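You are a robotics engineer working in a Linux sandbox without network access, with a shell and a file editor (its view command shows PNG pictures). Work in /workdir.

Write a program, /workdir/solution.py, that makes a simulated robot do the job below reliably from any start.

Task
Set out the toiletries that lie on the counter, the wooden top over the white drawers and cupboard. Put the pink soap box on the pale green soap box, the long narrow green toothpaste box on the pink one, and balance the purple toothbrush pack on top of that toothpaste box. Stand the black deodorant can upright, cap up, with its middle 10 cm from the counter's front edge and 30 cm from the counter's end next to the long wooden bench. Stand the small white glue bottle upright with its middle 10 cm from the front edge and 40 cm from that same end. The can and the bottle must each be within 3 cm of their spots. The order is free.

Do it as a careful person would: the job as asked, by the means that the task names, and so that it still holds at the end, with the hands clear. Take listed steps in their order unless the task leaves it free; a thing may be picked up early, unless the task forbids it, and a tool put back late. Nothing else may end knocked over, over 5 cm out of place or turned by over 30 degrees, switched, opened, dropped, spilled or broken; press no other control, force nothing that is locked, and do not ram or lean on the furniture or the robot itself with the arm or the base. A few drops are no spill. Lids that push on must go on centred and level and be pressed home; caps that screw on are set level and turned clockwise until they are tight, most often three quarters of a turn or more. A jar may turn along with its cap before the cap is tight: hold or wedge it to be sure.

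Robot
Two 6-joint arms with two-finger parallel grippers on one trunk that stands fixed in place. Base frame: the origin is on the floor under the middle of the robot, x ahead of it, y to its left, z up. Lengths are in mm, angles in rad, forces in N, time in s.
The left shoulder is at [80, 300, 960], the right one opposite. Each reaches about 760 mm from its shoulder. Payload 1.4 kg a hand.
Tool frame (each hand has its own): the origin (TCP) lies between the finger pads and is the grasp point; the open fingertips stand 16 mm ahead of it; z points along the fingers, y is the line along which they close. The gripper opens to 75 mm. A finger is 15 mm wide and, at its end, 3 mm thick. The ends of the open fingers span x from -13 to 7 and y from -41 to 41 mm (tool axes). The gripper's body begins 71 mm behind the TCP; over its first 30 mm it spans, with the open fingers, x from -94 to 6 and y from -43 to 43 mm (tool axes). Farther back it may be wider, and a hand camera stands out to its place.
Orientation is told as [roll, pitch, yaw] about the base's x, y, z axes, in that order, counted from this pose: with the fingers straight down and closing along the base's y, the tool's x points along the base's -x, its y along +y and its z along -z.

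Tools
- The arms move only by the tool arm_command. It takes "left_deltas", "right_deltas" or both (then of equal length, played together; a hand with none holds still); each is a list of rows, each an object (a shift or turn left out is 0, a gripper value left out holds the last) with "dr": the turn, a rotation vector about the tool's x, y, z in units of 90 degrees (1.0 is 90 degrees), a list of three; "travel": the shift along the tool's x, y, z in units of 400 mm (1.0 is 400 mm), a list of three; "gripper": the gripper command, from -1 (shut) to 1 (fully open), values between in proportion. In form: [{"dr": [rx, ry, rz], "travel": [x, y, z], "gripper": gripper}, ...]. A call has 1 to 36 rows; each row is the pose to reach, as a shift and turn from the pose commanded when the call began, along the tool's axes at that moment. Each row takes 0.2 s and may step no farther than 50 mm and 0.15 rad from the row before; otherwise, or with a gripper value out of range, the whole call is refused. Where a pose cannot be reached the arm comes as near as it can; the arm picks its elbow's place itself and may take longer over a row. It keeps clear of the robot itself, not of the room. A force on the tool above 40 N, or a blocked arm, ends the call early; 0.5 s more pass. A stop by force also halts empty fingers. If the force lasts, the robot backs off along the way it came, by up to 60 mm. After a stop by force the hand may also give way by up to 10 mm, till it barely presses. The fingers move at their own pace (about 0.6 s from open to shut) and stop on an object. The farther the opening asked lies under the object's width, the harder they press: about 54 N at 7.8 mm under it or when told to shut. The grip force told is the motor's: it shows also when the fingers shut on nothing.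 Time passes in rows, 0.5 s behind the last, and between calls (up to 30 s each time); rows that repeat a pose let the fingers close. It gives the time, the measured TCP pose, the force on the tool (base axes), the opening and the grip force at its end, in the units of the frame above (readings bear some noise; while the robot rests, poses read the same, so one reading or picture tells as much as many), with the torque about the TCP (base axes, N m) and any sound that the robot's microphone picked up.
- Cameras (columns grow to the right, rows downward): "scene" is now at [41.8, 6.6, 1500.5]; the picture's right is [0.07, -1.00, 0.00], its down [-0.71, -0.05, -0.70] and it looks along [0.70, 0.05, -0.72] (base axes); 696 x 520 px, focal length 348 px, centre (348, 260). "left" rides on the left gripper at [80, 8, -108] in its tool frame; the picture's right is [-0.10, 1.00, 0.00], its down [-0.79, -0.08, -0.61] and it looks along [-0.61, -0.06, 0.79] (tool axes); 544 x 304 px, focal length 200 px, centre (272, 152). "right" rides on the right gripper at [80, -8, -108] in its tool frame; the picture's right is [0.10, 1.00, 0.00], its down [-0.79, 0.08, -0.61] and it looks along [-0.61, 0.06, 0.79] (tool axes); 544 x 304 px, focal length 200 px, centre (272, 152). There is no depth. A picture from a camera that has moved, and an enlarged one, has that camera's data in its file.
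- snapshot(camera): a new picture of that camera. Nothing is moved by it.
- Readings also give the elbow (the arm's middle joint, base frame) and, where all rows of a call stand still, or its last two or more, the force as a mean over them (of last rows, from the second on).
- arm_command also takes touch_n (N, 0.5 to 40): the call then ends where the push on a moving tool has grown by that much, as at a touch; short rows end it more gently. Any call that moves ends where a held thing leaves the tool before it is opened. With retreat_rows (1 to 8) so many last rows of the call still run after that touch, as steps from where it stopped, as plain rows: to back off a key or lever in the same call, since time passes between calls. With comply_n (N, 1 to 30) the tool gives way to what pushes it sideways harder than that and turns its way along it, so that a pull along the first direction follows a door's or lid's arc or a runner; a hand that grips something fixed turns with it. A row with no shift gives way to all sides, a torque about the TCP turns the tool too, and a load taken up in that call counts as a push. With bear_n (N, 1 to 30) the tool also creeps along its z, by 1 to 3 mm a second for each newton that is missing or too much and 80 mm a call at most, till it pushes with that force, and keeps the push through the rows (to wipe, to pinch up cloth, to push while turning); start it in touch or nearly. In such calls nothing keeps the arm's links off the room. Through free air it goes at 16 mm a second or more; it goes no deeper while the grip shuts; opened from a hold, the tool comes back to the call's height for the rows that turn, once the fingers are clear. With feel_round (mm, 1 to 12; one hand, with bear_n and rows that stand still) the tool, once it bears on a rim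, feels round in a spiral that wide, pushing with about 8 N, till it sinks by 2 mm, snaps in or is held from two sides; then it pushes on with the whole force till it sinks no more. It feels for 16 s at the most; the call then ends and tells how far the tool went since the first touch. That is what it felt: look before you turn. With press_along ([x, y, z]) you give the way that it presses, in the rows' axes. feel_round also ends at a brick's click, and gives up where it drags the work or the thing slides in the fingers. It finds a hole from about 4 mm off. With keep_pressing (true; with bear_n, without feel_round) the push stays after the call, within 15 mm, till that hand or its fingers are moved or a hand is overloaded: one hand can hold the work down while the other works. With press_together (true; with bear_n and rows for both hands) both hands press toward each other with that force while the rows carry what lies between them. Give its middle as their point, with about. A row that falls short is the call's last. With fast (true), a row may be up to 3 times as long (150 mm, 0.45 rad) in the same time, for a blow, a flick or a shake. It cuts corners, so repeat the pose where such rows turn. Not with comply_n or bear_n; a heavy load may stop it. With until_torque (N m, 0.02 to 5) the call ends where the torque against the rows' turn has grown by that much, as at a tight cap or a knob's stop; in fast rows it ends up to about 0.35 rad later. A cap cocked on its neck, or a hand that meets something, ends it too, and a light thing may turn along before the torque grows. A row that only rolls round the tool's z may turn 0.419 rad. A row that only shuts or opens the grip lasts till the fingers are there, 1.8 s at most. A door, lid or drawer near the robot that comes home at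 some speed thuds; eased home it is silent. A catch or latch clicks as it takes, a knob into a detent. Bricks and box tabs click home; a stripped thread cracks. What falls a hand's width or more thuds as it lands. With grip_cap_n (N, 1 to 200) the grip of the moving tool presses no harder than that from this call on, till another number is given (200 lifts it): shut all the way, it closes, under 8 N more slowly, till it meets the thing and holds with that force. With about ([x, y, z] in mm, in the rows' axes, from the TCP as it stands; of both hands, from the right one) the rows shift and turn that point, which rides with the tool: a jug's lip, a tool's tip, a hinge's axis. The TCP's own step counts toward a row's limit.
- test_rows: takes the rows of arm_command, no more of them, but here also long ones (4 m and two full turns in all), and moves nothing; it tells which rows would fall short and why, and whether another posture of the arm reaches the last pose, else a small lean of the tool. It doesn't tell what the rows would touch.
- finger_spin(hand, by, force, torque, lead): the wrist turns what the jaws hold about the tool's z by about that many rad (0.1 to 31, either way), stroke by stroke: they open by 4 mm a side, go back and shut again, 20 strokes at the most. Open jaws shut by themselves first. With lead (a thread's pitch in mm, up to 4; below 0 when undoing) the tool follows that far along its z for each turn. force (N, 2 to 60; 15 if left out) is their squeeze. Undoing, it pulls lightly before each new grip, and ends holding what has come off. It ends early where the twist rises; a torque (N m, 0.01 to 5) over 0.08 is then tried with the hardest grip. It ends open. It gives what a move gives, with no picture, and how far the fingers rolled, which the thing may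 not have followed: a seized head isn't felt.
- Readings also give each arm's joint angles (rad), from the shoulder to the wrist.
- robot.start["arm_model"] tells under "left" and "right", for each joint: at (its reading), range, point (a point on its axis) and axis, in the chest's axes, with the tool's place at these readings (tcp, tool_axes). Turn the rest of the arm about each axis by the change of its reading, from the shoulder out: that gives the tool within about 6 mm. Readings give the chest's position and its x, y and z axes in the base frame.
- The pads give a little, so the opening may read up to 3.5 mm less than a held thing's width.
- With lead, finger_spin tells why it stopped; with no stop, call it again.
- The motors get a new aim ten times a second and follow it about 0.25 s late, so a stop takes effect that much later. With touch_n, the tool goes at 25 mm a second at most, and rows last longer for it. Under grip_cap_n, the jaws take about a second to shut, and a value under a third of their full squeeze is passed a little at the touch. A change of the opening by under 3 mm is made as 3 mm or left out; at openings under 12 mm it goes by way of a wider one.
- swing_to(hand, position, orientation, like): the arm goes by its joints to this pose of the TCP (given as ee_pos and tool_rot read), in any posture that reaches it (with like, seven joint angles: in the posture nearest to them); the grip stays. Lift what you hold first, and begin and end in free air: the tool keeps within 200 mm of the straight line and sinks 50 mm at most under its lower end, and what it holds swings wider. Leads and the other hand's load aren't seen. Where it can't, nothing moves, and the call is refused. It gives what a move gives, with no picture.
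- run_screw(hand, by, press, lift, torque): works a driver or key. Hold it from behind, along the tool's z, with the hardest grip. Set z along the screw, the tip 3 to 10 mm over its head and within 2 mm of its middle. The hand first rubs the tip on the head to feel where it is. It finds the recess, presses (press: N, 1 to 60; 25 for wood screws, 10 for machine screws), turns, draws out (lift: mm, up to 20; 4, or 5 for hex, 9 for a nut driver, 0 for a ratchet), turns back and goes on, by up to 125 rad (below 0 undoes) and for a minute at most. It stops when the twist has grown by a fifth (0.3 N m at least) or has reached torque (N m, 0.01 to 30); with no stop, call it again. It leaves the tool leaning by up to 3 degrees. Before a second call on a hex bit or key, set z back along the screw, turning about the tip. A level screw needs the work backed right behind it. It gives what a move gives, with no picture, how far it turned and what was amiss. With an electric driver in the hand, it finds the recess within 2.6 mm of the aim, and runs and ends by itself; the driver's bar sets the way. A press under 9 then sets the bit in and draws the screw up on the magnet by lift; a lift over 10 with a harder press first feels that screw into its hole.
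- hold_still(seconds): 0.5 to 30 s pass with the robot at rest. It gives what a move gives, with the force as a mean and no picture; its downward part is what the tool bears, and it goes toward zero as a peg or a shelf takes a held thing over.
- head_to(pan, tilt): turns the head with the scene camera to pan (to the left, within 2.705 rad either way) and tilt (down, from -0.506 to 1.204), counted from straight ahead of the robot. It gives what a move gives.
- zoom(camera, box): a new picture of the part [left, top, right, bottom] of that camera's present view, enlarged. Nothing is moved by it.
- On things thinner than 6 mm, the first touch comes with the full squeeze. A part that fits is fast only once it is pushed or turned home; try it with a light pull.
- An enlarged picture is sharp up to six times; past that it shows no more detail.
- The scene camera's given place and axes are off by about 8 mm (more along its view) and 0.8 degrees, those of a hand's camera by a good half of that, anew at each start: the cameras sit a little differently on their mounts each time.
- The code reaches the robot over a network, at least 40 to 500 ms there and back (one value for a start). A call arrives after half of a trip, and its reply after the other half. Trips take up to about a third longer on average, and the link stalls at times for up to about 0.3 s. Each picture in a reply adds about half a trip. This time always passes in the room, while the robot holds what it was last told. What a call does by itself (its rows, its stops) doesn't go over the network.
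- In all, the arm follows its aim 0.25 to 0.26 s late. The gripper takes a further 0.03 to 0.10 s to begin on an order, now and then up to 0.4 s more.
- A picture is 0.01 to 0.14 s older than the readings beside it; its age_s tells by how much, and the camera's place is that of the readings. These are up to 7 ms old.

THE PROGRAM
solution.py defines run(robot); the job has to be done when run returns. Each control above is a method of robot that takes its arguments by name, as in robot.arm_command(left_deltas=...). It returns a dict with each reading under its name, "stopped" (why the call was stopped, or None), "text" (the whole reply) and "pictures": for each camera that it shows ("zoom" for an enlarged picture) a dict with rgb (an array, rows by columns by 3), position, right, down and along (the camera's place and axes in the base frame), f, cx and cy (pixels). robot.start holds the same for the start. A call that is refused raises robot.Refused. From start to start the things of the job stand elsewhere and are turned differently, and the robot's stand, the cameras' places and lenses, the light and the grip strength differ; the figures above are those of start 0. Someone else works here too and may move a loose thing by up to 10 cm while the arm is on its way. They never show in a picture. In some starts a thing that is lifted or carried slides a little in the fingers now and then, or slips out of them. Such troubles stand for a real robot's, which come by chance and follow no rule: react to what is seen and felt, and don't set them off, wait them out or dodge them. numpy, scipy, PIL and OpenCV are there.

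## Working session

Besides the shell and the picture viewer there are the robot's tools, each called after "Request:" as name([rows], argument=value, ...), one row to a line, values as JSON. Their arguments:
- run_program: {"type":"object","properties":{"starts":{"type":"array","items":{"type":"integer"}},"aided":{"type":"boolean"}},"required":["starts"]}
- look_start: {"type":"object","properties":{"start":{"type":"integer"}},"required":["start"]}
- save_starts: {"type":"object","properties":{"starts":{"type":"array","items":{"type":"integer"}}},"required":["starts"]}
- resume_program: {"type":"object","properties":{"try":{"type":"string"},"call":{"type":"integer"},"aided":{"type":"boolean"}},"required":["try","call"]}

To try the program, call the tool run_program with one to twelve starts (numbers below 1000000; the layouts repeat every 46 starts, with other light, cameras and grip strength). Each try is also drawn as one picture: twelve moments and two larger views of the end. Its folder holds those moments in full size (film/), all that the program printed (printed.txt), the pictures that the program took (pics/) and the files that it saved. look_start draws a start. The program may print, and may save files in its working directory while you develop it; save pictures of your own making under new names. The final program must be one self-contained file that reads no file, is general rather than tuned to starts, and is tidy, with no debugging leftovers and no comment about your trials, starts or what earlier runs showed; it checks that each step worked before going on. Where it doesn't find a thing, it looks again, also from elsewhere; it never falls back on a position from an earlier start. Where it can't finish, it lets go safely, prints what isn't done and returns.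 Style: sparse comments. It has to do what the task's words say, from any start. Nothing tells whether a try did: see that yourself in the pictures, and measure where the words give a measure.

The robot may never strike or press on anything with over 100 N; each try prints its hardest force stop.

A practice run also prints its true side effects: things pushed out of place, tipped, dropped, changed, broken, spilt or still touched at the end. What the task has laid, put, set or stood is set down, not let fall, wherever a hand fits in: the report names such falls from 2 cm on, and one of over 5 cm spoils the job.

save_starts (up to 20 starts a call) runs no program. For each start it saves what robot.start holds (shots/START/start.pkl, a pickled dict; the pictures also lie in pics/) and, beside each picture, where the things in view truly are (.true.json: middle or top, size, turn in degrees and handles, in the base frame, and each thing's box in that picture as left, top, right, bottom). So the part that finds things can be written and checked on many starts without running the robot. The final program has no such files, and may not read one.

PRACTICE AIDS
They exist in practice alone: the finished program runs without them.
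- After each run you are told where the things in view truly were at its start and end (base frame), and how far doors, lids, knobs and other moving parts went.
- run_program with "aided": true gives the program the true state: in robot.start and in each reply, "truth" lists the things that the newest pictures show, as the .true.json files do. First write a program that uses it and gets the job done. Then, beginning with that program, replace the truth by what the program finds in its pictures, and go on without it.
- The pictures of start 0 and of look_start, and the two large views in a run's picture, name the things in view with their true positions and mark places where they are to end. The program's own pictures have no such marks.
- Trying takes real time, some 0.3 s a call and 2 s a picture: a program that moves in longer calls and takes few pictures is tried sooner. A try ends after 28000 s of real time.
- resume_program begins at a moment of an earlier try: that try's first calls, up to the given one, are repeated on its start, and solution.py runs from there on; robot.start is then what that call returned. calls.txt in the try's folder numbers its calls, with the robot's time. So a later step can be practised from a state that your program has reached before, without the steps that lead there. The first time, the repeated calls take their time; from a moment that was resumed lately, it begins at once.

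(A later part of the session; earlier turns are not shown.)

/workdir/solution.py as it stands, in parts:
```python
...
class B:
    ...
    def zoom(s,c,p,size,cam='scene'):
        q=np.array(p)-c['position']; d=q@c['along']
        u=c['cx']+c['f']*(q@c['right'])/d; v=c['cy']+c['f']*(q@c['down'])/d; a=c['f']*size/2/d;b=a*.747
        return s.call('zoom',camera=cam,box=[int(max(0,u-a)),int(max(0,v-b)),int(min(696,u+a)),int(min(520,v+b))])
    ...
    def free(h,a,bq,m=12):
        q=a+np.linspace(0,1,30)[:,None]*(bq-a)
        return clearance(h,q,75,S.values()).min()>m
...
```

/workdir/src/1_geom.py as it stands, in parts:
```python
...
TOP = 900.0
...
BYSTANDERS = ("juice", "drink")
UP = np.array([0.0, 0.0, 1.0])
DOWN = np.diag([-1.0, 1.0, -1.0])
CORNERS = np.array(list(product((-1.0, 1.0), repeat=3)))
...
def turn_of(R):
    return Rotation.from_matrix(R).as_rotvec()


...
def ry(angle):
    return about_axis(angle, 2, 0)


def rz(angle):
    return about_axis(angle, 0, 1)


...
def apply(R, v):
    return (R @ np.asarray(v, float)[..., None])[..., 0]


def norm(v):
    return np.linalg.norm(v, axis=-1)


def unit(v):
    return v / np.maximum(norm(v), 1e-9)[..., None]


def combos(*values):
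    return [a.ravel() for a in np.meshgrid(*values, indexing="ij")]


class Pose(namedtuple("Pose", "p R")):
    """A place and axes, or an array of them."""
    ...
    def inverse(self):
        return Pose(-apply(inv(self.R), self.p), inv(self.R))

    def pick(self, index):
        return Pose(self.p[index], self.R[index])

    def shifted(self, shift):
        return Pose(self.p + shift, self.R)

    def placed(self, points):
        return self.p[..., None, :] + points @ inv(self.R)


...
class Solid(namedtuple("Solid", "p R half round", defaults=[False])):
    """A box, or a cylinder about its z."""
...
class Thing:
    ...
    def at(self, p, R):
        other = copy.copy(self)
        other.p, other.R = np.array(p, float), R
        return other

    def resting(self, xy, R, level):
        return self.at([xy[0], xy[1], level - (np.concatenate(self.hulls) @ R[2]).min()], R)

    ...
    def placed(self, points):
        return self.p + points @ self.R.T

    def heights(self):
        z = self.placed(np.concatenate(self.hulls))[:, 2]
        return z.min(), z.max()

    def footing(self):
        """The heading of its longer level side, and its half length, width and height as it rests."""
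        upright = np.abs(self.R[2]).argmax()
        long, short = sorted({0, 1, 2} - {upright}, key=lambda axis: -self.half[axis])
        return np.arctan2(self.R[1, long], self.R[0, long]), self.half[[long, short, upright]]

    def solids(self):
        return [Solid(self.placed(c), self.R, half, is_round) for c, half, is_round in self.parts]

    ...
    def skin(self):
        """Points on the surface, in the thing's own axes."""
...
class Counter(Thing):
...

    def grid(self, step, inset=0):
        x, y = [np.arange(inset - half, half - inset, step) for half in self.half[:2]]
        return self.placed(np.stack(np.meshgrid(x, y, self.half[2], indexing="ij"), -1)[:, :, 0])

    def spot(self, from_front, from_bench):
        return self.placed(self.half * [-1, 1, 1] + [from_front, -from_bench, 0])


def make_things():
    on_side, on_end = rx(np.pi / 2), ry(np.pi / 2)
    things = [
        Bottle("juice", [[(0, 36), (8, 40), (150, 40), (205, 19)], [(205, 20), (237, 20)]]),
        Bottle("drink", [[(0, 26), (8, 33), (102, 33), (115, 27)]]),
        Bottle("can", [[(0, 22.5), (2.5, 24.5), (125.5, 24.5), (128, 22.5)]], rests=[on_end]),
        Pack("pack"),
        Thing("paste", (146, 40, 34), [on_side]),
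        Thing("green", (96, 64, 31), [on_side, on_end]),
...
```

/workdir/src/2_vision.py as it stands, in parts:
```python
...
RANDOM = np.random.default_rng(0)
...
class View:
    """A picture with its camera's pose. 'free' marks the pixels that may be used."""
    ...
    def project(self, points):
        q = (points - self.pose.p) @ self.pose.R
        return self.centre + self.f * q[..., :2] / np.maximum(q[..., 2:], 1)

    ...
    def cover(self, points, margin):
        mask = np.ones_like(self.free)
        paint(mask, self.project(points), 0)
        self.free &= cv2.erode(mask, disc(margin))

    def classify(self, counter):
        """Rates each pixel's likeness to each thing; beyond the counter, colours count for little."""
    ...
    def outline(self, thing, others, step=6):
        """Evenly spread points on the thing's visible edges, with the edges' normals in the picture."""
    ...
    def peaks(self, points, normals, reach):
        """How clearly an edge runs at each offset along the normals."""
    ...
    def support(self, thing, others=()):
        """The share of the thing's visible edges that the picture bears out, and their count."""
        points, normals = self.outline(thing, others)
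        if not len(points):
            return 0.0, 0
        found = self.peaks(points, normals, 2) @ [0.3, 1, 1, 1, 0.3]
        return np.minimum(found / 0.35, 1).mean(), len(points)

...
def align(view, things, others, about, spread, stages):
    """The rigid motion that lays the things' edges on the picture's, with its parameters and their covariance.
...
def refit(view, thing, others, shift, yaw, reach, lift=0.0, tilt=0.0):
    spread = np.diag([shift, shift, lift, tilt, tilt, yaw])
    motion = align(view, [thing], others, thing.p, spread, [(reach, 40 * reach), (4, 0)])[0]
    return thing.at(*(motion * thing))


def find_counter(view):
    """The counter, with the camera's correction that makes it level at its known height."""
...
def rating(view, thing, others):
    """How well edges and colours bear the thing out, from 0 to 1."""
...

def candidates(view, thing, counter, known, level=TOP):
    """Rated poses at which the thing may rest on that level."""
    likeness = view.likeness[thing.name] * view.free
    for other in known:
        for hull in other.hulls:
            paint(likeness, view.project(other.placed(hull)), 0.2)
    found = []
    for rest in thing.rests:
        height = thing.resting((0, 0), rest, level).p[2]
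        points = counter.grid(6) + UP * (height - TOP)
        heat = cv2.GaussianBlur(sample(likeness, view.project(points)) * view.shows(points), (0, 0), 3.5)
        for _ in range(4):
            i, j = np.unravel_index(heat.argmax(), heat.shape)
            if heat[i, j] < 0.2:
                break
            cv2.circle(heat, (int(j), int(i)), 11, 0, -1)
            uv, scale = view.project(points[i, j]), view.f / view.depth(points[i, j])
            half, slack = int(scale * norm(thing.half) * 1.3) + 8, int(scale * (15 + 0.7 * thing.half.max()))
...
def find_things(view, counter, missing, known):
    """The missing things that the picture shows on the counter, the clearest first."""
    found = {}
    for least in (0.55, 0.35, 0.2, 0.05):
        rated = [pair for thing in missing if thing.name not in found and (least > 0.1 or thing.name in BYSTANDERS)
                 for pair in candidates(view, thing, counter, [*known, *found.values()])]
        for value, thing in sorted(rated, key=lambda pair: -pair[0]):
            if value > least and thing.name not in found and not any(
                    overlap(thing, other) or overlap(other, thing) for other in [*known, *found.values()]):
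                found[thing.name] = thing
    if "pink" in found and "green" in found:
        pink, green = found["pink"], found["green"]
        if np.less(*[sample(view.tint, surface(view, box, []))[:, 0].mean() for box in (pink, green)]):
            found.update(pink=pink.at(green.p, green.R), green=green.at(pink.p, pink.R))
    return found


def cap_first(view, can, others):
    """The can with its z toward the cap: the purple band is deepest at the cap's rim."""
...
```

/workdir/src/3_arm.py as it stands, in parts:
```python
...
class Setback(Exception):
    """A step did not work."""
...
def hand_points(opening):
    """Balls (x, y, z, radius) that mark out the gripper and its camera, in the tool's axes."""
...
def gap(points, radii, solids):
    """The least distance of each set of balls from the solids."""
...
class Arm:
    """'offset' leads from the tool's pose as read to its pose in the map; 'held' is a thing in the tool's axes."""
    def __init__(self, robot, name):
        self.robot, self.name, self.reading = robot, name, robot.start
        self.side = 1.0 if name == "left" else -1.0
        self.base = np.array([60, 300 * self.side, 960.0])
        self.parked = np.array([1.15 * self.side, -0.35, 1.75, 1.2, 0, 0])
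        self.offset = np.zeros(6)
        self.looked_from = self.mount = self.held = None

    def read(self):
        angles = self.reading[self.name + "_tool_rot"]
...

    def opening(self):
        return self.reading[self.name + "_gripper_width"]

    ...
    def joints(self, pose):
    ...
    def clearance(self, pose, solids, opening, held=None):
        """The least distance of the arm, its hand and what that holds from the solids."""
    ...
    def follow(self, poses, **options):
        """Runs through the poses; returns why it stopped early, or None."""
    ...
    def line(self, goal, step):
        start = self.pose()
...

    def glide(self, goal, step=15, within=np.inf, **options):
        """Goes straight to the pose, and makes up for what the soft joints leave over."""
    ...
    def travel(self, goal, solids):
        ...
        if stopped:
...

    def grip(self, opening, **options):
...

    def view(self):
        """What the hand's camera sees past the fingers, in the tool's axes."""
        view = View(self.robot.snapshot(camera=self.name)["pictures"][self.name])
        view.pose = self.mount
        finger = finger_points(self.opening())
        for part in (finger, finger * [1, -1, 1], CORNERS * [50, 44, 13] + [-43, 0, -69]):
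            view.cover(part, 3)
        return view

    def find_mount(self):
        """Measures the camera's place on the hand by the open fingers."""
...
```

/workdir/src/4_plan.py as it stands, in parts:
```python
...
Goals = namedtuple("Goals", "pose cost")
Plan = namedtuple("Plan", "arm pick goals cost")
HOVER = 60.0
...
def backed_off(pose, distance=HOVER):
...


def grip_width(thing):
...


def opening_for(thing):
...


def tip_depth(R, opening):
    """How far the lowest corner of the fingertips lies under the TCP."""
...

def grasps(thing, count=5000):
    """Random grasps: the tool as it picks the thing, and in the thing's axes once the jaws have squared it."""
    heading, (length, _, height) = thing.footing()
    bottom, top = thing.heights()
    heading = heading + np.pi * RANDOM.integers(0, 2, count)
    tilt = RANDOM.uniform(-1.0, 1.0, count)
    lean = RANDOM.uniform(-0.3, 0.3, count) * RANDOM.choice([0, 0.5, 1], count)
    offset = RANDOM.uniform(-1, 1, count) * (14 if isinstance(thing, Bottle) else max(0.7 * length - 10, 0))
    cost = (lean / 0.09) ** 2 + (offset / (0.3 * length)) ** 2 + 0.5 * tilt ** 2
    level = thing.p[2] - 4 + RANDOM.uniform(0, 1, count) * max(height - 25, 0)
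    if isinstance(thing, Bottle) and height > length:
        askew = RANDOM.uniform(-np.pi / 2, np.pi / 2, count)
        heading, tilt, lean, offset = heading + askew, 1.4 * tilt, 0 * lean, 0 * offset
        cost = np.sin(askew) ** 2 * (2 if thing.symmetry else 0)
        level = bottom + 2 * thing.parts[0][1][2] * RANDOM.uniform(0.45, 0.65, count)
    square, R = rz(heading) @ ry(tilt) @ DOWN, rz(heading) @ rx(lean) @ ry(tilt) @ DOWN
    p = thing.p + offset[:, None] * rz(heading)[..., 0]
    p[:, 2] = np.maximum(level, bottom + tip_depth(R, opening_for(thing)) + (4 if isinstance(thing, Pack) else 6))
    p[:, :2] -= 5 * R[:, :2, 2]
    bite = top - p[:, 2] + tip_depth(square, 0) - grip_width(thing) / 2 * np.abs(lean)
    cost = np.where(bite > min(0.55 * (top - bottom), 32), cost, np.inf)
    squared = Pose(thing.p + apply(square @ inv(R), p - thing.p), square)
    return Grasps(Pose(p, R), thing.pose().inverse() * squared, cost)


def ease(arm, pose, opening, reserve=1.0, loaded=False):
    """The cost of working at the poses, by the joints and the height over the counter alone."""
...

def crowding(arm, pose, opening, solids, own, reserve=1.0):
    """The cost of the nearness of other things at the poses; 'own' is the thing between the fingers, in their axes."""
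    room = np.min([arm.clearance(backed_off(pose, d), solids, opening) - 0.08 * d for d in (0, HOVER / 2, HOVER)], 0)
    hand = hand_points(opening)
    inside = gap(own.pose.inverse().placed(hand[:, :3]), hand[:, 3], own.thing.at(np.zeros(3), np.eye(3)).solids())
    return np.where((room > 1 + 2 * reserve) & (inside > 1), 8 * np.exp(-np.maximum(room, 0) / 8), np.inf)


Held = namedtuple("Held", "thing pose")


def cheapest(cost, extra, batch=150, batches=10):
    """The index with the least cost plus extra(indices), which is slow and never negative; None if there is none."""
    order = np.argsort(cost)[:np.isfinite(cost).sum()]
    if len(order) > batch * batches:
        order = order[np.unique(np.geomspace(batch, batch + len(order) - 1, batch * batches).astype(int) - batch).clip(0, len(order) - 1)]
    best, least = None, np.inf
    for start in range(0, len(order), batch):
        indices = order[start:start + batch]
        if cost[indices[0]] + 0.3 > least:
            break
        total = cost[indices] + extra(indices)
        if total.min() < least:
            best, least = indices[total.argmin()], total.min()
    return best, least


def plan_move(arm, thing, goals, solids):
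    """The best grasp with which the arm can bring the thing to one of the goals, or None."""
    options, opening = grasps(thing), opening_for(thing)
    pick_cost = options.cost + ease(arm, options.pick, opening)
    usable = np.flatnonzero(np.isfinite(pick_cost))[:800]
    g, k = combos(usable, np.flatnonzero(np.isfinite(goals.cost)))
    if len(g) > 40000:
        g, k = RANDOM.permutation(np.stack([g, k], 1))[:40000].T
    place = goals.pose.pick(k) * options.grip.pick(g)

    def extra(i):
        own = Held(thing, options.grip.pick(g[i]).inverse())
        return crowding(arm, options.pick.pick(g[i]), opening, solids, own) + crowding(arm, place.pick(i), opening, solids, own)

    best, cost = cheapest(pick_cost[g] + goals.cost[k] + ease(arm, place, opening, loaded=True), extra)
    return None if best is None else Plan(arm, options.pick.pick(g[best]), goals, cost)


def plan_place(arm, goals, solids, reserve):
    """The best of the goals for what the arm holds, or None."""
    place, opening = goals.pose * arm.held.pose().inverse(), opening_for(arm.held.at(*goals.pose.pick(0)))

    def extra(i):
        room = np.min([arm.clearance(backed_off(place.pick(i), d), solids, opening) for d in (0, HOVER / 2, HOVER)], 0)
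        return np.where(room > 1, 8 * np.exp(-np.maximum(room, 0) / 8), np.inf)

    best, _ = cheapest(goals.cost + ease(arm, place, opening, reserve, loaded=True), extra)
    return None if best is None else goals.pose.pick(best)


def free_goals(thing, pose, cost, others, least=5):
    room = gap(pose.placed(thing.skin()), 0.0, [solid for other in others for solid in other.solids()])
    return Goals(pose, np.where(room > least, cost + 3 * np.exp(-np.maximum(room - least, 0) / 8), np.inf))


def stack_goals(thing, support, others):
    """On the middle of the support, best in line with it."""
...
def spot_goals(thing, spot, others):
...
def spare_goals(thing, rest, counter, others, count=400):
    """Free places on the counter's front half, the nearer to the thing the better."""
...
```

```bash
cd /workdir && python - <<'E'
s=open('src/1_geom.py').read()
s=s.replace('''    def grid(self, step, inset=0):
        x, y = [np.arange(inset - half, half - inset, step) for half in self.half[:2]]
        return self.placed(np.stack(np.meshgrid(x, y, self.half[2], indexing="ij"), -1)[:, :, 0])

''','')
s=s.replace('''    def solids(self):
        return [Solid(self.placed(c)''','''    def grid(self, step, inset=0):
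        """Points all over its top."""
        heading, halves = self.footing()
        x, y = np.meshgrid(*[np.arange(inset - half, half - inset, step) for half in halves[:2]], indexing="ij")
        return self.p + np.stack([x, y, 0 * x + halves[2]], -1) @ rz(heading).T

    def from_middle(self, point):
        """How far the point lies off its middle, in half lengths and half widths."""
        heading, halves = self.footing()
        return np.abs((point - self.p) @ rz(heading) / halves)[..., :2].max(-1)

    def carries(self, other):
        return abs(other.heights()[0] - self.heights()[1]) < 4 and self.from_middle(other.p) < 1

    def solids(self):
        return [Solid(self.placed(c)''')
open('src/1_geom.py','w').write(s)
s=open('src/2_vision.py').read()
s=s.replace('''def candidates(view, thing, counter, known, level=TOP):
    """Rated poses at which the thing may rest on that level."""''','''def candidates(view, thing, base, known):
    """Rated poses at which the thing may rest on the base."""
    level = base.heights()[1]''')
s=s.replace("points = counter.grid(6) + UP * (height - TOP)","points = base.grid(6) + UP * (height - level)")
s=s.replace("""        rated = [pair for thing in missing if thing.name not in found and (least > 0.1 or thing.name in BYSTANDERS)
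                 for pair in candidates(view, thing, counter, [*known, *found.values()])]
""","""        present = [*known, *found.values()]
        bases = [counter] + [box for box in present if type(box) is Thing and not any(map(box.carries, present))]
        rated = [(value * (1.0 if base is counter else 0.8), guess)
                 for thing in missing if thing.name not in found and (least > 0.1 or thing.name in BYSTANDERS)
                 for base in bases for value, guess in candidates(view, thing, base, present) if base.carries(guess)]
""")
s=s.replace("The missing things that the picture shows on the counter, the clearest first.","The missing things that the picture shows on the counter or on a box, the clearest first.")
open('src/2_vision.py','w').write(s)
s=open('src/4_plan.py').read()
s=s.replace("cost = (lean / 0.09) ** 2 + (offset","cost = np.abs(lean) / 0.06 + (lean / 0.15) ** 2 + (offset")
s=s.replace('Plan = namedtuple("Plan", "arm pick goals cost")','Plan = namedtuple("Plan", "arm pick cost")\nDrag = namedtuple("Drag", "arm touch shift")')
s=s.replace("Plan(arm, options.pick.pick(g[best]), goals, cost)","Plan(arm, options.pick.pick(g[best]), cost)")
s=s.replace('''

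Held = namedtuple("Held", "thing pose")
''','')
s=s.replace('''def crowding(arm, pose, opening, solids, own, reserve=1.0):
    """The cost of the nearness of other things at the poses; 'own' is the thing between the fingers, in their axes."""
    room = np.min([arm.clearance(backed_off(pose, d), solids, opening) - 0.08 * d for d in (0, HOVER / 2, HOVER)], 0)
    hand = hand_points(opening)
    inside = gap(own.pose.inverse().placed(hand[:, :3]), hand[:, 3], own.thing.at(np.zeros(3), np.eye(3)).solids())
    return np.where((room > 1 + 2 * reserve) & (inside > 1), 8 * np.exp(-np.maximum(room, 0) / 8), np.inf)
''','''def crowding(arm, pose, opening, solids, reserve=1.0):
    """The cost of the nearness of other things at the poses and on the way out."""
    room = np.min([arm.clearance(backed_off(pose, d), solids, opening) - 0.08 * d for d in (0, HOVER / 2, HOVER)], 0)
    return np.where(room > 1 + 2 * reserve, 8 * np.exp(-np.maximum(room, 0) / 8), np.inf)


def hand_gap(pose, opening, thing):
    hand = hand_points(opening)
    return gap(pose.placed(hand[:, :3]), hand[:, 3], thing.solids())
''')
s=s.replace('''        own = Held(thing, options.grip.pick(g[i]).inverse())
        return crowding(arm, options.pick.pick(g[i]), opening, solids, own) + crowding(arm, place.pick(i), opening, solids, own)
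''','''        pick = options.pick.pick(g[i])
        cost = crowding(arm, pick, opening, solids) + crowding(arm, place.pick(i), opening, solids)
        return np.where(hand_gap(pick, opening, thing) > 1, cost, np.inf)
''')
a=s.index("\n    def extra(i):\n        room = np.min([arm.clearance(backed_off(place.pick(i)");b=s.index("    return None if best is None else goals.pose.pick(best)")
s=s[:a]+'''    best, _ = cheapest(goals.cost + ease(arm, place, opening, reserve, loaded=True),
                       lambda i: crowding(arm, place.pick(i), opening, solids, reserve))
'''+s[b:]
s=s.replace("order = order[np.unique(np.geomspace(batch, batch + len(order) - 1, batch * batches).astype(int) - batch).clip(0, len(order) - 1)]","order = order[np.unique(np.geomspace(batch, batch + len(order) - 1, batch * batches).round().astype(int)) - batch]")
s+='''

def plan_drags(arm, thing, counter, others):
    """Ways to draw the thing over the counter with the shut fingertips on its top, the shortest first."""
    count, solids = 4000, solids_of(others)
    heading, (length, _, _) = thing.footing()
    along = RANDOM.uniform(-1, 1, count) * (thing.parts[-1][1].max() - 15)
    point = thing.p + along[:, None] * rz(heading)[:, 0]
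    point[:, 2] = thing.heights()[1]
    bearing = np.arctan2(*(point - arm.base)[:, 1::-1].T) + RANDOM.normal(0, 0.1, count)
    pitch, roll = RANDOM.uniform(0.3, 1.15, count), RANDOM.uniform(-1.6, 1.6, count)
    R = rz(bearing) @ ry(-pitch) @ DOWN @ rz(roll)
    touch = Pose(point - apply(R, [2.5, 0, 16]), R)
    touch.p[:, 2] = point[:, 2] + tip_depth(R, 0)
    cost = ease(arm, touch, 0) + 3 * pitch ** 2 + (along / length) ** 2
    best, _ = cheapest(cost, lambda i: np.where(hand_gap(touch.pick(i), 0, thing) > -0.5, crowding(arm, touch.pick(i), 0, solids), np.inf))
    if best is None:
        return
    touch = touch.pick(best)
    for distance, veer in zip(*combos(np.arange(50, 321, 30), [0, -0.3, 0.3, -0.6, 0.6, -1.0, 1.0, -1.5, 1.5])):
        shifts = np.linspace(0, 1, 12)[:, None] * -distance * rz(bearing[best] + veer)[:, 0]
        hand, end = Pose(touch.p + shifts, np.tile(touch.R, (12, 1, 1))), thing.p + shifts[-1]
        room = gap(thing.placed(thing.skin()) + shifts[:, None], 0.0, solids)
        if (room.min() >= min(12, room[0]) and counter.from_middle(end) < 0.85 and np.isfinite(ease(arm, hand, 0, 0.5)).all()
                and arm.clearance(hand, solids, 0).min() > 3):
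            yield Drag(arm, touch, shifts[-1])
'''
s=s.replace('''def free_goals(thing, pose, cost, others, least=5):
    room = gap(pose.placed(thing.skin()), 0.0, [solid for other in others for solid in other.solids()])''','''def solids_of(things):
    return [solid for thing in things for solid in thing.solids()]


def free_goals(thing, pose, cost, others, least=5):
    room = gap(pose.placed(thing.skin()), 0.0, solids_of(others))''')
open('src/4_plan.py','w').write(s)
E
cat > src/5_job.py <<'E'


# ----------------------------------------------------------------- the job

# What each thing goes on, or how far it stands from the front edge and from the end at the bench.
TARGETS = {"pink": "green", "can": (100, 300), "glue": (100, 400), "paste": "pink", "pack": "paste"}
WORDS = {"pink": "pink soap box", "green": "green soap box", "paste": "toothpaste box", "pack": "toothbrush pack",
         "can": "deodorant can", "glue": "glue bottle", "juice": "juice bottle", "drink": "drink can"}
SQUEEZE = {"pink": 20, "green": 20, "paste": 20, "pack": 15, "can": 40, "glue": 15}
HEAD_AIMS = ((0.15, 0.85), (0.0, 0.75), (0.35, 0.95), (-0.2, 0.9))
ROOM = [Solid(UP * (TOP - 500), np.eye(3), np.array([2000, 2000, 500.0])),
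        Solid(UP * 1300, np.eye(3), np.array([130, 130, 400.0]), True)]
ROUNDS = 30


class Job:
    def __init__(self, robot):
        self.robot = robot
        self.arms = [Arm(robot, "left"), Arm(robot, "right")]
        self.models, self.things = make_things(), {}
        self.counter = self.head = self.head_fix = None

    def others(self, name=None):
        return [thing for thing in self.things.values() if thing.name != name]

    def solids(self):
        return ROOM + solids_of(self.others())

    # Seeing

    def close_up(self, points, margin):
        uv = self.head.project(points)
        half = min(((uv.max(0) - uv.min(0) + 2 * margin) / self.head.size).max(), 1.0) * self.head.size / 2
        middle = np.clip((uv.max(0) + uv.min(0)) / 2, half, self.head.size - half)
        box = np.concatenate([middle - half, middle + half]).round().astype(int).tolist()
        view = View(self.robot.zoom(camera="scene", box=box)["pictures"]["zoom"])
        view.pose = self.head.pose
        return view

    def counter_view(self):
        return self.close_up(self.counter.placed(CORNERS * self.counter.half), 14)

    def aim_head(self, pan, tilt):
        """Finds the counter from this pose of the head, and ties the head's camera to it."""
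        self.robot.head_to(pan=pan, tilt=tilt)
        head = View(self.robot.snapshot(camera="scene")["pictures"]["scene"])
        earlier = self.head, self.counter
        self.head, (self.counter, _) = head, find_counter(head)
        view = self.counter_view()
        counter, fix = find_counter(view)
        view.pose = fix * view.pose
        if view.support(counter)[0] < 0.75:
            self.head, self.counter = earlier
            return False
        self.counter = earlier[1] or counter
        head.pose = self.counter.pose() * counter.pose().inverse() * view.pose
        return True

    def inspect(self, thing):
        """The thing's pose from an enlarged picture."""
        view, others = self.close_up(thing.placed(CORNERS * thing.half), 25), self.others(thing.name)
        guesses = [thing]
        if thing.name == "glue" and thing.R[2, 2] > 0.5:
            guesses += [thing.at(thing.p, rz(yaw) @ thing.R) for yaw in np.arange(1, 6) * np.pi / 6]
        fitted = [refit(view, guess, others, 4, 3 / thing.half[:2].max(), 18) for guess in guesses]
        thing = max(fitted, key=lambda guess: view.support(guess, others)[0])
        return cap_first(view, thing, others) if thing.name == "can" else thing

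    def missing(self):
        held = [arm.held.name for arm in self.arms if arm.held]
        return [thing for name, thing in self.models.items() if name not in self.things and name not in held]

    def survey(self):
        """Checks the map against the head's picture, and looks for what has left its place."""
        view = self.counter_view()
        view.classify(self.counter)
        for name, thing in sorted(self.things.items(), key=lambda item: -item[1].p[2]):
            others = self.others(name)
            seen = refit(view, thing, others, 4, 4 / thing.half.max(), 8)
            if view.support(thing, others)[1] < 12:
                continue
            if rating(view, seen, others) < 0.25:
                del self.things[name]
            elif norm(seen.p - thing.p) > 6 or type(thing) is not Bottle:
                self.things[name] = seen
        for name, thing in sorted(self.things.items(), key=lambda item: item[1].p[2]):
            if not any(base.carries(thing) for base in [self.counter, *self.others(name)]):
                del self.things[name]
        found = find_things(view, self.counter, self.missing(), self.others())
        self.things.update(found)
        self.things.update({name: self.inspect(thing) for name, thing in found.items() if name not in BYSTANDERS})

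    def find_held(self, arm, view):
        """Follows the held thing's slide in the fingers."""
        if arm.opening() < arm.width - 10:
            name, arm.held = arm.held.name, None
            raise Setback(f"the {WORDS[name]} slipped out")
        fits = [arm.held.at(*(align(view, [arm.held], [], np.zeros(3), np.diag(spread), stages)[0] * arm.held))
                for spread, stages in (([3, 1, 3, 0.02, 0.05, 0.02], [(10, 500), (4, 0)]),
                                       ([12, 2, 12, 0.04, 0.25, 0.04], [(36, 4000), (8, 200), (4, 0)]))]
        near, far = [view.support(fit)[0] for fit in fits]
        if max(near, far) > 0.45:
            arm.held = fits[int(far > near + 0.05)]
        for hull in arm.held.hulls:
            view.cover(arm.held.placed(hull), 3)

    def look(self, arm):
        """Measures where the hand is in the map, and returns its view there."""
        view, hand = arm.view(), arm.pose()
        if arm.held:
            self.find_held(arm, view)
        marks = [self.counter] + [thing for thing in self.others() if thing.name not in BYSTANDERS]
        blockers = [thing for thing in self.others() if thing.name in BYSTANDERS]
        q = arm.joints(hand)
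        for doubt in (1.5 if arm.looked_from is None else min(1.0, 0.15 + norm(q - arm.looked_from) / 2), 1.8):
            view.pose = hand * arm.mount
            spread = doubt * np.diag([8, 8, 6, 0.04, 0.04, 0.04])
            stages = [(int(6 + 28 * doubt), int(3000 * doubt)), (8, 200), (4, 0)]
            seen = align(view, marks, blockers, hand.p, spread, stages)[0].inverse() * hand
            view.pose = seen * arm.mount
            shares, counts = np.array([view.support(mark, self.others()) for mark in marks]).T
            if shares @ counts > 0.6 * max(counts.sum(), 20):
                arm.offset = np.append(seen.p - arm.read().p, turn_of(seen.R @ arm.read().R.T))
                arm.looked_from = q
                return view
        raise Setback("the hand's camera does not bear the map out")

    def track(self, view, name):
        """The thing as the hand sees it now."""
        thing, others = self.things[name], self.others(name)
        seen = refit(view, thing, others, 3, 2 / thing.half.max(), 10)
        share, count = view.support(seen, others)
        if count >= 12:
            if share < 0.5:
                raise Setback(f"the {WORDS[name]} is no longer where it was")
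            self.things[name] = seen
        return self.things[name]

    # Moving

    def withdraw(self, arm):
        if arm.held and arm.opening() < arm.width - 10:
            arm.held = None
        if norm(arm.joints(arm.pose()) - arm.parked) > 0.2:
            if arm.clearance(arm.pose(), self.solids(), arm.opening(), arm.held) < 12:
                arm.glide(backed_off(arm.pose(), 45))
            arm.travel(arm.parked, self.solids())

    def approach(self, arm, name, pose, opening, last_look):
        """Brings the hand over the pose, which goes with the thing, and returns the pose as last seen."""
        relative = self.things[name].pose().inverse() * pose
        arm.grip(opening, grip_cap_n=SQUEEZE[name])
        arm.travel(arm.joints(backed_off(pose)), self.solids())
        for _ in range(4):
            pose = self.track(self.look(arm), name).pose() * relative
            both = Pose(pose.p[None], pose.R[None])
            if not np.isfinite(ease(arm, both, opening, 0) + crowding(arm, both, opening, solids_of(self.others(name)), 0)):
                raise Setback(f"the {WORDS[name]} cannot be reached that way")
            waiting = backed_off(pose, last_look)
            if norm(arm.pose().p - waiting.p) < 3:
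                break
            arm.glide(waiting, within=2)
        return pose

    def fetch(self, name, plan):
        arm, thing = plan.arm, self.things[name]
        pose = self.approach(arm, name, plan.pick, opening_for(thing), 22 if name == "pack" else 38)
        arm.glide(pose, step=6, within=2, touch_n=20)
        thing = self.track(self.look(arm), name)
        arm.grip(0, grip_cap_n=SQUEEZE[name])
        arm.width = arm.opening()
        if not -7 < arm.width - grip_width(thing) < 13:
            arm.grip(opening_for(thing))
            raise Setback(f"the grip on the {WORDS[name]} is wrong")
        held = arm.pose().inverse() * self.things.pop(name)
        arm.held = squared(thing.at(*held), thing)
        arm.glide(backed_off(arm.pose()), step=10)
        self.find_held(arm, arm.view())

    def goals(self, thing):
        target, others = TARGETS[thing.name], self.others(thing.name)
        if isinstance(target, str):
            return stack_goals(thing, self.things[target], others)
        return spot_goals(thing, self.counter.spot(*target), others)

    def set_down(self, arm, goals, base):
        """Sets the held thing down at one of the goals, which go with the base."""
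        name, relative = arm.held.name, base.pose().inverse() * goals.pose
        goal, height = None, 0.75 * HOVER
        for _ in range(6):
            goals = Goals(base.pose() * relative, goals.cost)
            if goal is None:
                goal = plan_place(arm, goals, solids_of(self.others()), 0.5)
                if goal is None:
                    return False
                chosen = base.pose().inverse() * goal
                arm.travel(arm.joints((goal * arm.held.pose().inverse()).shifted(UP * height)), self.solids())
            view = self.look(arm)
            base = base if base is self.counter else self.track(view, base.name)
            pose = base.pose() * chosen * arm.held.pose().inverse()
            if not np.isfinite(ease(arm, Pose(pose.p[None], pose.R[None]), arm.opening(), 0)):
                goal = None
            elif norm(arm.pose().p - pose.p - UP * 20) < 4:
                break
            else:
                arm.glide(pose.shifted(UP * 20), within=2)
        else:
            raise Setback(f"the {WORDS[name]} does not come to rest over its place")
        arm.follow(arm.line(pose.shifted(-UP * 1.5), 4), touch_n=15)
        left = arm.pose() * arm.held
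        if arm.opening() < arm.width - 10 or left.p[2] > (base.pose() * chosen).p[2] + 10:
            raise Setback(f"the {WORDS[name]} has not come down on its place")
        self.things[name] = arm.held.resting(left.p, (base.pose() * chosen).R, base.heights()[1])
        arm.held = None
        arm.grip(opening_for(self.things[name]))
        arm.glide(backed_off(arm.pose()), step=10)
        return True

    def drag(self, name, plan):
        arm = plan.arm
        pose = self.approach(arm, name, plan.touch, 0, 22)
        arm.glide(pose, step=6)
        down = (-UP @ pose.R).tolist()
        stopped = arm.follow(arm.line(arm.pose().shifted(plan.shift), 8), bear_n=3, press_along=down)
        thing = self.things[name]
        self.things[name] = thing.at(thing.p + (arm.pose().p - pose.p) * [1, 1, 0], thing.R)
        if stopped:
            raise Setback(stopped)
        arm.glide(arm.pose().shifted(UP * 35))

    # Deciding

    def in_place(self, name):
        thing, target = self.things.get(name), TARGETS[name]
        if thing and isinstance(target, str):
            base = self.things.get(target)
            return bool(base) and base.carries(thing) and base.from_middle(thing.p) < 0.55
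        return bool(thing) and thing.R[2, 2] > 0.9 and norm((thing.p - self.counter.spot(*target))[:2]) < 24

    def undone(self):
        return [name for name in TARGETS if not self.in_place(name)]

    def best_move(self, thing, goals):
        plans = [plan_move(arm, thing, goals, solids_of(self.others(thing.name))) for arm in self.arms]
        return min(filter(None, plans), key=lambda plan: plan.cost, default=None)

    def deliver(self, arm):
        name = arm.held.name
        base = self.things.get(TARGETS[name], self.counter)
        if not self.set_down(arm, self.goals(arm.held), base):
            self.set_aside(arm)

    def set_aside(self, arm):
        thing = arm.held.at(*(arm.pose() * arm.held))
        for rest in thing.rests:
            if self.set_down(arm, spare_goals(thing, rest, self.counter, self.others()), self.counter):
                return
        raise Setback(f"there is no place for the {WORDS[thing.name]}")

    def bring(self, name):
        thing = self.things[name]
        goals = self.goals(thing)
        plan = self.best_move(thing, goals)
        if plan:
            self.fetch(name, plan)
            self.deliver(plan.arm)
            return True
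        for arm in self.arms:
            for drag in plan_drags(arm, thing, self.counter, self.others(name)):
                plan = self.best_move(thing.at(thing.p + drag.shift, thing.R), goals)
                if plan and plan.cost < 9:
                    self.drag(name, drag)
                    return True
        return False

    def advance(self):
        for arm in self.arms:
            if arm.held:
                return self.deliver(arm)
        undone = self.undone()
        for name in undone:
            if name in self.things and TARGETS[name] not in undone and self.bring(name):
                return
        raise Setback("no way forward")

    def prepare(self):
        for arm in self.arms:
            hand = arm.pose()
            if hand.p[2] < TOP + 100:
                arm.glide(hand.shifted([-10, 0, TOP + 115 - hand.p[2]]), step=35)
            arm.travel(arm.parked, ROOM)
            arm.find_mount()
        if not any(self.aim_head(*aim) for aim in HEAD_AIMS):
            raise Setback("the counter was not found")

    def work(self):
        self.prepare()
        for _ in range(ROUNDS):
            try:
                for arm in self.arms:
                    self.withdraw(arm)
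                self.survey()
                if not self.undone():
                    return
                self.advance()
            except Setback as setback:
                print("Trying again:", setback)


def run(robot):
    job = Job(robot)
    job.work()
    print("Not done:", job.undone())
E
cat >> src/4_plan.py <<'E'


def squared(held, lying):
    """The thing in the tool's axes once the jaws have turned and pushed it square between them."""
    R = held.R
    if held.symmetry or abs(R[1, 2]) < 0.5:
        axis = np.abs(R[1]).argmax() if held.symmetry else None
        across = R[:, axis] * np.sign(R[1, axis]) if held.symmetry else unit([0, 1, 0] - R[:, 2] * R[1, 2])
        if type(held) is not Bottle or across[1] > 0.9:
            R = Rotation.align_vectors([[0, 1, 0]], [across])[0].as_matrix() @ R
    return held.at(held.p * [1, 0, 1], R)
E
cat > dev/hooks.py <<'E'


# ---- dev hooks
import pickle, time, traceback
np.set_printoptions(precision=1, suppress=True, linewidth=200)
LOG = []
T0 = time.time()
def note(*a):
    print(f"[{len(LOG)}]", *a)
class Spy:
    def __init__(s, robot):
        s.r = robot; s.start = robot.start; s.Refused = robot.Refused; s.truth = None
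    def __getattr__(s, n):
        def f(**k):
            r = getattr(s.r, n)(**k)
            LOG.append((n, {a: b for a, b in k.items() if 'deltas' not in a}, {a: b for a, b in r.items() if a != 'pictures'}))
            if r.get('pictures'): s.pic = list(r['pictures'].values())[0]
            if r.get('truth'): s.truth = r['truth']
            if r['stopped']: note('STOP', r['stopped'])
            return r
        return f
def draw(view, things, tag, rgb):
    im = rgb.copy()
    for t in things:
        P, n = view.outline(t, [o for o in things if o.name != 'counter'])
        if not len(P): continue
        ok = view.peaks(P, n, 2) @ [0.3, 1, 1, 1, 0.3] > .2
        for u, g in zip(view.project(P), ok): cv2.circle(im, tuple((u * 16).astype(int)), 14, (0, 255, 0) if g else (255, 0, 0), -1, 16, 4)
    cv2.putText(im, f'{len(LOG)} {tag}', (2, 14), 0, .5, (255, 255, 0))
    cv2.imwrite(f'v{len(LOG):03}_{tag}.jpg', im[..., ::-1])
def wrap(cls, name):
    def deco(g):
        f = getattr(cls, name)
        setattr(cls, name, lambda s, *a, **k: g(f, s, *a, **k))
    return deco
@wrap(Job, 'look')
def _(f, s, arm):
    o = arm.offset.copy(); views = []; av = arm.view
    arm.view = lambda: views.append(av()) or views[-1]
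    try: v = f(s, arm)
    finally:
        del arm.view; v = views[0]; d = (arm.offset - o) * [1, 1, 1, 57, 57, 57]
        sup = ' '.join(f'{t.name}:{a:.2f}/{n}' for t in [s.counter] + s.others() for a, n in [v.support(t, s.others())] if n and t.name not in BYSTANDERS)
        note('look', arm.name[0], 'd', d, sup); draw(v, [s.counter] + s.others(), 'look', s.robot.pic['rgb'])
    return v
@wrap(Job, 'find_held')
def _(f, s, arm, v):
    h = arm.held; free = v.free.copy(); f(s, arm, v); v = copy.copy(v); v.free = free
    note('held', h.name, 'moved', arm.held.p - h.p, np.degrees(turn_of(arm.held.R @ h.R.T)), np.round(v.support(arm.held), 2), 'w', arm.opening()); draw(v, [arm.held], 'held', s.robot.pic['rgb'])
@wrap(Job, 'survey')
def _(f, s):
    old = dict(s.things); views = []; cv = s.counter_view
    s.counter_view = lambda: views.append((cv(), s.robot.pic['rgb'])) or views[-1][0]
    f(s); del s.counter_view; v, rgb = views[0]; draw(v, [s.counter] + s.others(), 'survey', rgb)
    note('survey', ' '.join(f"{n}:{rating(v, t, s.others()):.2f}" + (f"{t.p}" if n not in old else f"{t.p - old[n].p}" if norm(t.p - old[n].p) > 2 else '') for n, t in s.things.items()), 'MISSING' * bool(s.missing()), [t.name for t in s.missing()] or '')
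@wrap(Job, 'fetch')
def _(f, s, name, plan):
    note('FETCH', name, plan.arm.name, f'cost {plan.cost:.1f} tilt {np.degrees(np.arccos(-plan.pick.R[2,2])):.0f} lean {np.degrees(plan.pick.R[2,1]):.0f}', 'q', np.degrees(plan.arm.joints(plan.pick)).astype(int), (s.things[name].pose().inverse() * plan.pick).p); f(s, name, plan)
@wrap(Job, 'drag')
def _(f, s, name, plan):
    note('DRAG', name, plan.arm.name, f'tilt {np.degrees(np.arccos(-plan.touch.R[2,2])):.0f}', 'q', np.degrees(plan.arm.joints(plan.touch)).astype(int), (s.things[name].pose().inverse() * plan.touch).p, plan.shift); f(s, name, plan)
@wrap(Arm, 'follow')
def _(f, s, poses, **k):
    f0 = np.array(s.reading[s.name + '_wrist_force']); r = f(s, poses, **k)
    if k: note('  follow', len(poses.p), {a: b for a, b in k.items() if a != 'press_along'}, 'left', poses.p[-1] - s.pose().p, 'F', f0, np.array(s.reading[s.name + '_wrist_force']))
    return r
@wrap(Arm, 'grip')
def _(f, s, o, **k):
    f(s, o, **k)
    if o == 0: note('  grip', s.opening(), s.reading[s.name + '_gripper_force'])
_run = run
ROUNDS = 12
def run(robot):
    try: _run(Spy(robot))
    except Exception: traceback.print_exc()
    pickle.dump(LOG, open('log.pkl', 'wb'))
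    print('calls', len(LOG), 'real', round(time.time() - T0), '\n' * 3)
E
cat > dev/build.sh <<'E'
cd /workdir; cat src/[0-9]*.py > solution.py; for f in "$@"; do cat dev/$f.py >> solution.py; done; python -m py_compile solution.py && wc -l solution.py; rm -rf __pycache__
E
sed -i 's/        self.looked_from = self.mount = self.held = None/        self.looked_from = self.mount = self.held = self.width = None/' src/3_arm.py
sh dev/build.sh hooks
```

```text
1359 solution.py
```

Request:
run_program(starts=[13])

```text
start 13: the program ran to its end; ended at 248 s after 169 calls; force stops 0; side effects: none; picture: runs/009_start13/film.png
truly, at the start (base frame, mm): soap box middle [428.0, 64.0, 915.0], turned -20.0 degrees; soap box middle [389.0, -152.0, 915.0], turned -110.0 degrees; toothpaste box middle [497.0, -325.0, 917.0], turned 90.0 degrees; toothbrush pack middle [613.0, -159.0, 907.0], turned 59.0 degrees; deodorant can middle [420.0, 228.0, 924.0], turned 180.0 degrees; counter top [618.0, 80.0, 900.0], turned 90.0 degrees; glue cap middle [536.0, 291.0, 993.0], turned 173.0 degrees; orange juice bottle middle [530.0, 410.0, 1016.0], turned -100.0 degrees; top drawer unit drawer middle [577.0, 380.0, 781.0], slid to 0.0 (shut 0.0, open 475.0); drink can middle [490.0, 510.0, 957.0], turned -100.0 degrees; lid middle [530.0, 410.0, 1129.0], turned -100.0 degrees; second drawer unit drawer middle [577.0, 380.0, 637.0], slid to 0.0 (shut 0.0, open 475.0); right stock cupboard door middle [377.0, -269.0, 511.0], turned to 0.0 degrees (shut 0.0, open 108.0); left stock cupboard door middle [377.0, 29.0, 511.0], turned to 0.0 degrees (shut 0.0, open 108.0)
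truly, at the end (base frame, mm): soap box middle [390.0, -154.0, 946.0], turned 71.0 degrees; soap box middle [389.0, -152.0, 915.0], turned -109.0 degrees; toothpaste box middle [390.0, -156.0, 979.0], turned 71.0 degrees; toothbrush pack middle [388.0, -156.0, 1003.0], turned 71.0 degrees; deodorant can middle [439.0, 291.0, 958.0], turned 153.0 degrees; counter top [618.0, 80.0, 900.0], turned 90.0 degrees; glue bottle middle [440.0, 190.0, 944.0], turned 149.0 degrees; drink can middle [490.0, 510.0, 957.0], turned -100.0 degrees; deodorant cap middle [439.0, 291.0, 1008.0], turned 153.0 degrees; lid middle [530.0, 410.0, 1129.0], turned -100.0 degrees; orange juice bottle middle [530.0, 410.0, 1016.0], turned -100.0 degrees
truly, parts that move: top drawer unit drawer slides from 0 (shut) to 475 (open) mm: 0 at the start, 0 to 0 on the way, 0 at the end; second drawer unit drawer slides from 0 (shut) to 475 (open) mm: 0 at the start, 0 to 0 on the way, 0 at the end; right stock cupboard door turns from 0 (shut) to 108 (open) degrees: 0 at the start, 0 to 0 on the way, 0 at the end; left stock cupboard door turns from 0 (shut) to 108 (open) degrees: 0 at the start, 0 to 0 on the way, 0 at the end; light switch rocker turns from -7 (shut) to 7 (open) degrees: 7 at the start, 7 to 7 on the way, 7 at the end
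[ 3.6 -0.1  2.7]
[122] survey green:0.92 pack:0.86 juice:0.62 drink:0.66 pink:0.75 can:0.94 glue:0.75 paste:0.89  
[122] FETCH pack right cost 6.0 tilt 47 lean 0 q [  6  47  59  39 -37 -41] [-2.   0.  12.6]
[125] look r d [ 1.8  3.7 -0.1  0.7  0.7  0. ] counter:0.98/64 pack:1.00/39 can:1.00/14 glue:0.89/29 paste:1.00/8
[129] look r d [-0.7 -0.9 -0.4 -0.1  0.  -0.2] counter:0.98/59 pack:0.89/46 can:1.00/14 glue:0.93/30
[132] look r d [-0.7 -0.2 -0.2  0.   0.   0.1] counter:0.99/59 pack:0.92/46 can:1.00/14 glue:0.94/30
[133]   follow 4 {'touch_n': 20} left [ -2.4   1.8 -11.2] F [-5.7  0.1 -1.3] [-2.4 -0.4  1.8]
[134]   follow 2 {'touch_n': 20} left [ -5.   -2.4 -10.4] F [-2.4 -0.4  1.8] [-7.4 -0.5  1.4]
[135]   follow 2 {'touch_n': 20} left [-4.6 -4.8 -9.4] F [-7.4 -0.5  1.4] [-9.7 -0.9  2.9]
[136] look r d [ 0.2 -0.3  1.7  0.2 -0.2 -0. ] counter:0.98/60 pack:0.89/50 can:1.00/15 glue:0.91/31
[137]   grip 0.0 44.0
Trying again: the grip on the toothbrush pack is wrong
[141] survey green:0.92 pack:0.87 juice:0.62 drink:0.62 pink:0.75 can:0.95 glue:0.76 paste:0.89  
[141] FETCH pack right cost 6.0 tilt 46 lean 0 q [  6  47  59  40 -35 -42] [-0.1  0.  12.6]
[144] look r d [ 0.5  2.2 -1.1 -0.2  0.3  0.2] counter:0.98/64 pack:1.00/38 can:1.00/14 glue:0.87/28 paste:0.98/9
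[148] look r d [-0.7 -1.6 -1.8 -0.1  0.1 -0.1] counter:0.95/58 pack:0.93/49 can:1.00/15 glue:0.95/31
[151] look r d [ 0.4 -0.7  0.1  0.1 -0.1 -0.1] counter:0.97/59 pack:0.97/48 can:1.00/15 glue:0.93/30
[152]   follow 4 {'touch_n': 20} left [ -1.6   0.1 -12.8] F [6.9 0.4 0.6] [-4.6 -1.   0.1]
[153]   follow 3 {'touch_n': 20} left [ 0.9 -1.5 -1.7] F [-4.6 -1.   0.1] [-0.7 -1.2  0.9]
[154]   follow 1 {'touch_n': 20} left [ 0.7 -0.6  2.9] F [-0.7 -1.2  0.9] [-10.3  -0.8  -1.8]
[155] look r d [-0.5 -0.4  1.4 -0.  -0.2  0.1] counter:0.98/55 pack:0.94/33 can:1.00/15 glue:0.95/32
[156]   grip 19.6 12.3
[158] held pack moved [ 1.1 -4.6  1. ] [ 1.6  0.2 -1.8] [ 0.9 47. ] w 19.6
[160] held pack moved [ 0.3 -0.2  0.2] [0.2 0.3 0.1] [ 0.9 47. ] w 19.6
[160] look r d [ 2.3  0.3 -1.2 -0.3 -0.3  0.1] counter:0.94/57 can:1.00/4 glue:1.00/2
[164] held pack moved [ 0.6 -0.2  0.4] [0.2 0.5 0. ] [ 0.9 48. ] w 19.6
[164] look r d [-0.   0.1 -0.1 -0.   0.   0.3] counter:0.91/54 can:1.00/2
[165]   follow 6 {'touch_n': 15} left [-0.6  0.6 -0.6] F [3.5 1.3 2.2] [2.5 0.3 0.8]
[169] survey green:0.93 juice:0.59 drink:0.66 pink:0.77 can:0.95 glue:0.77 paste:0.88 pack:0.91[-3.   0.4  0. ]  
Not done: []
calls 169 real 313
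```

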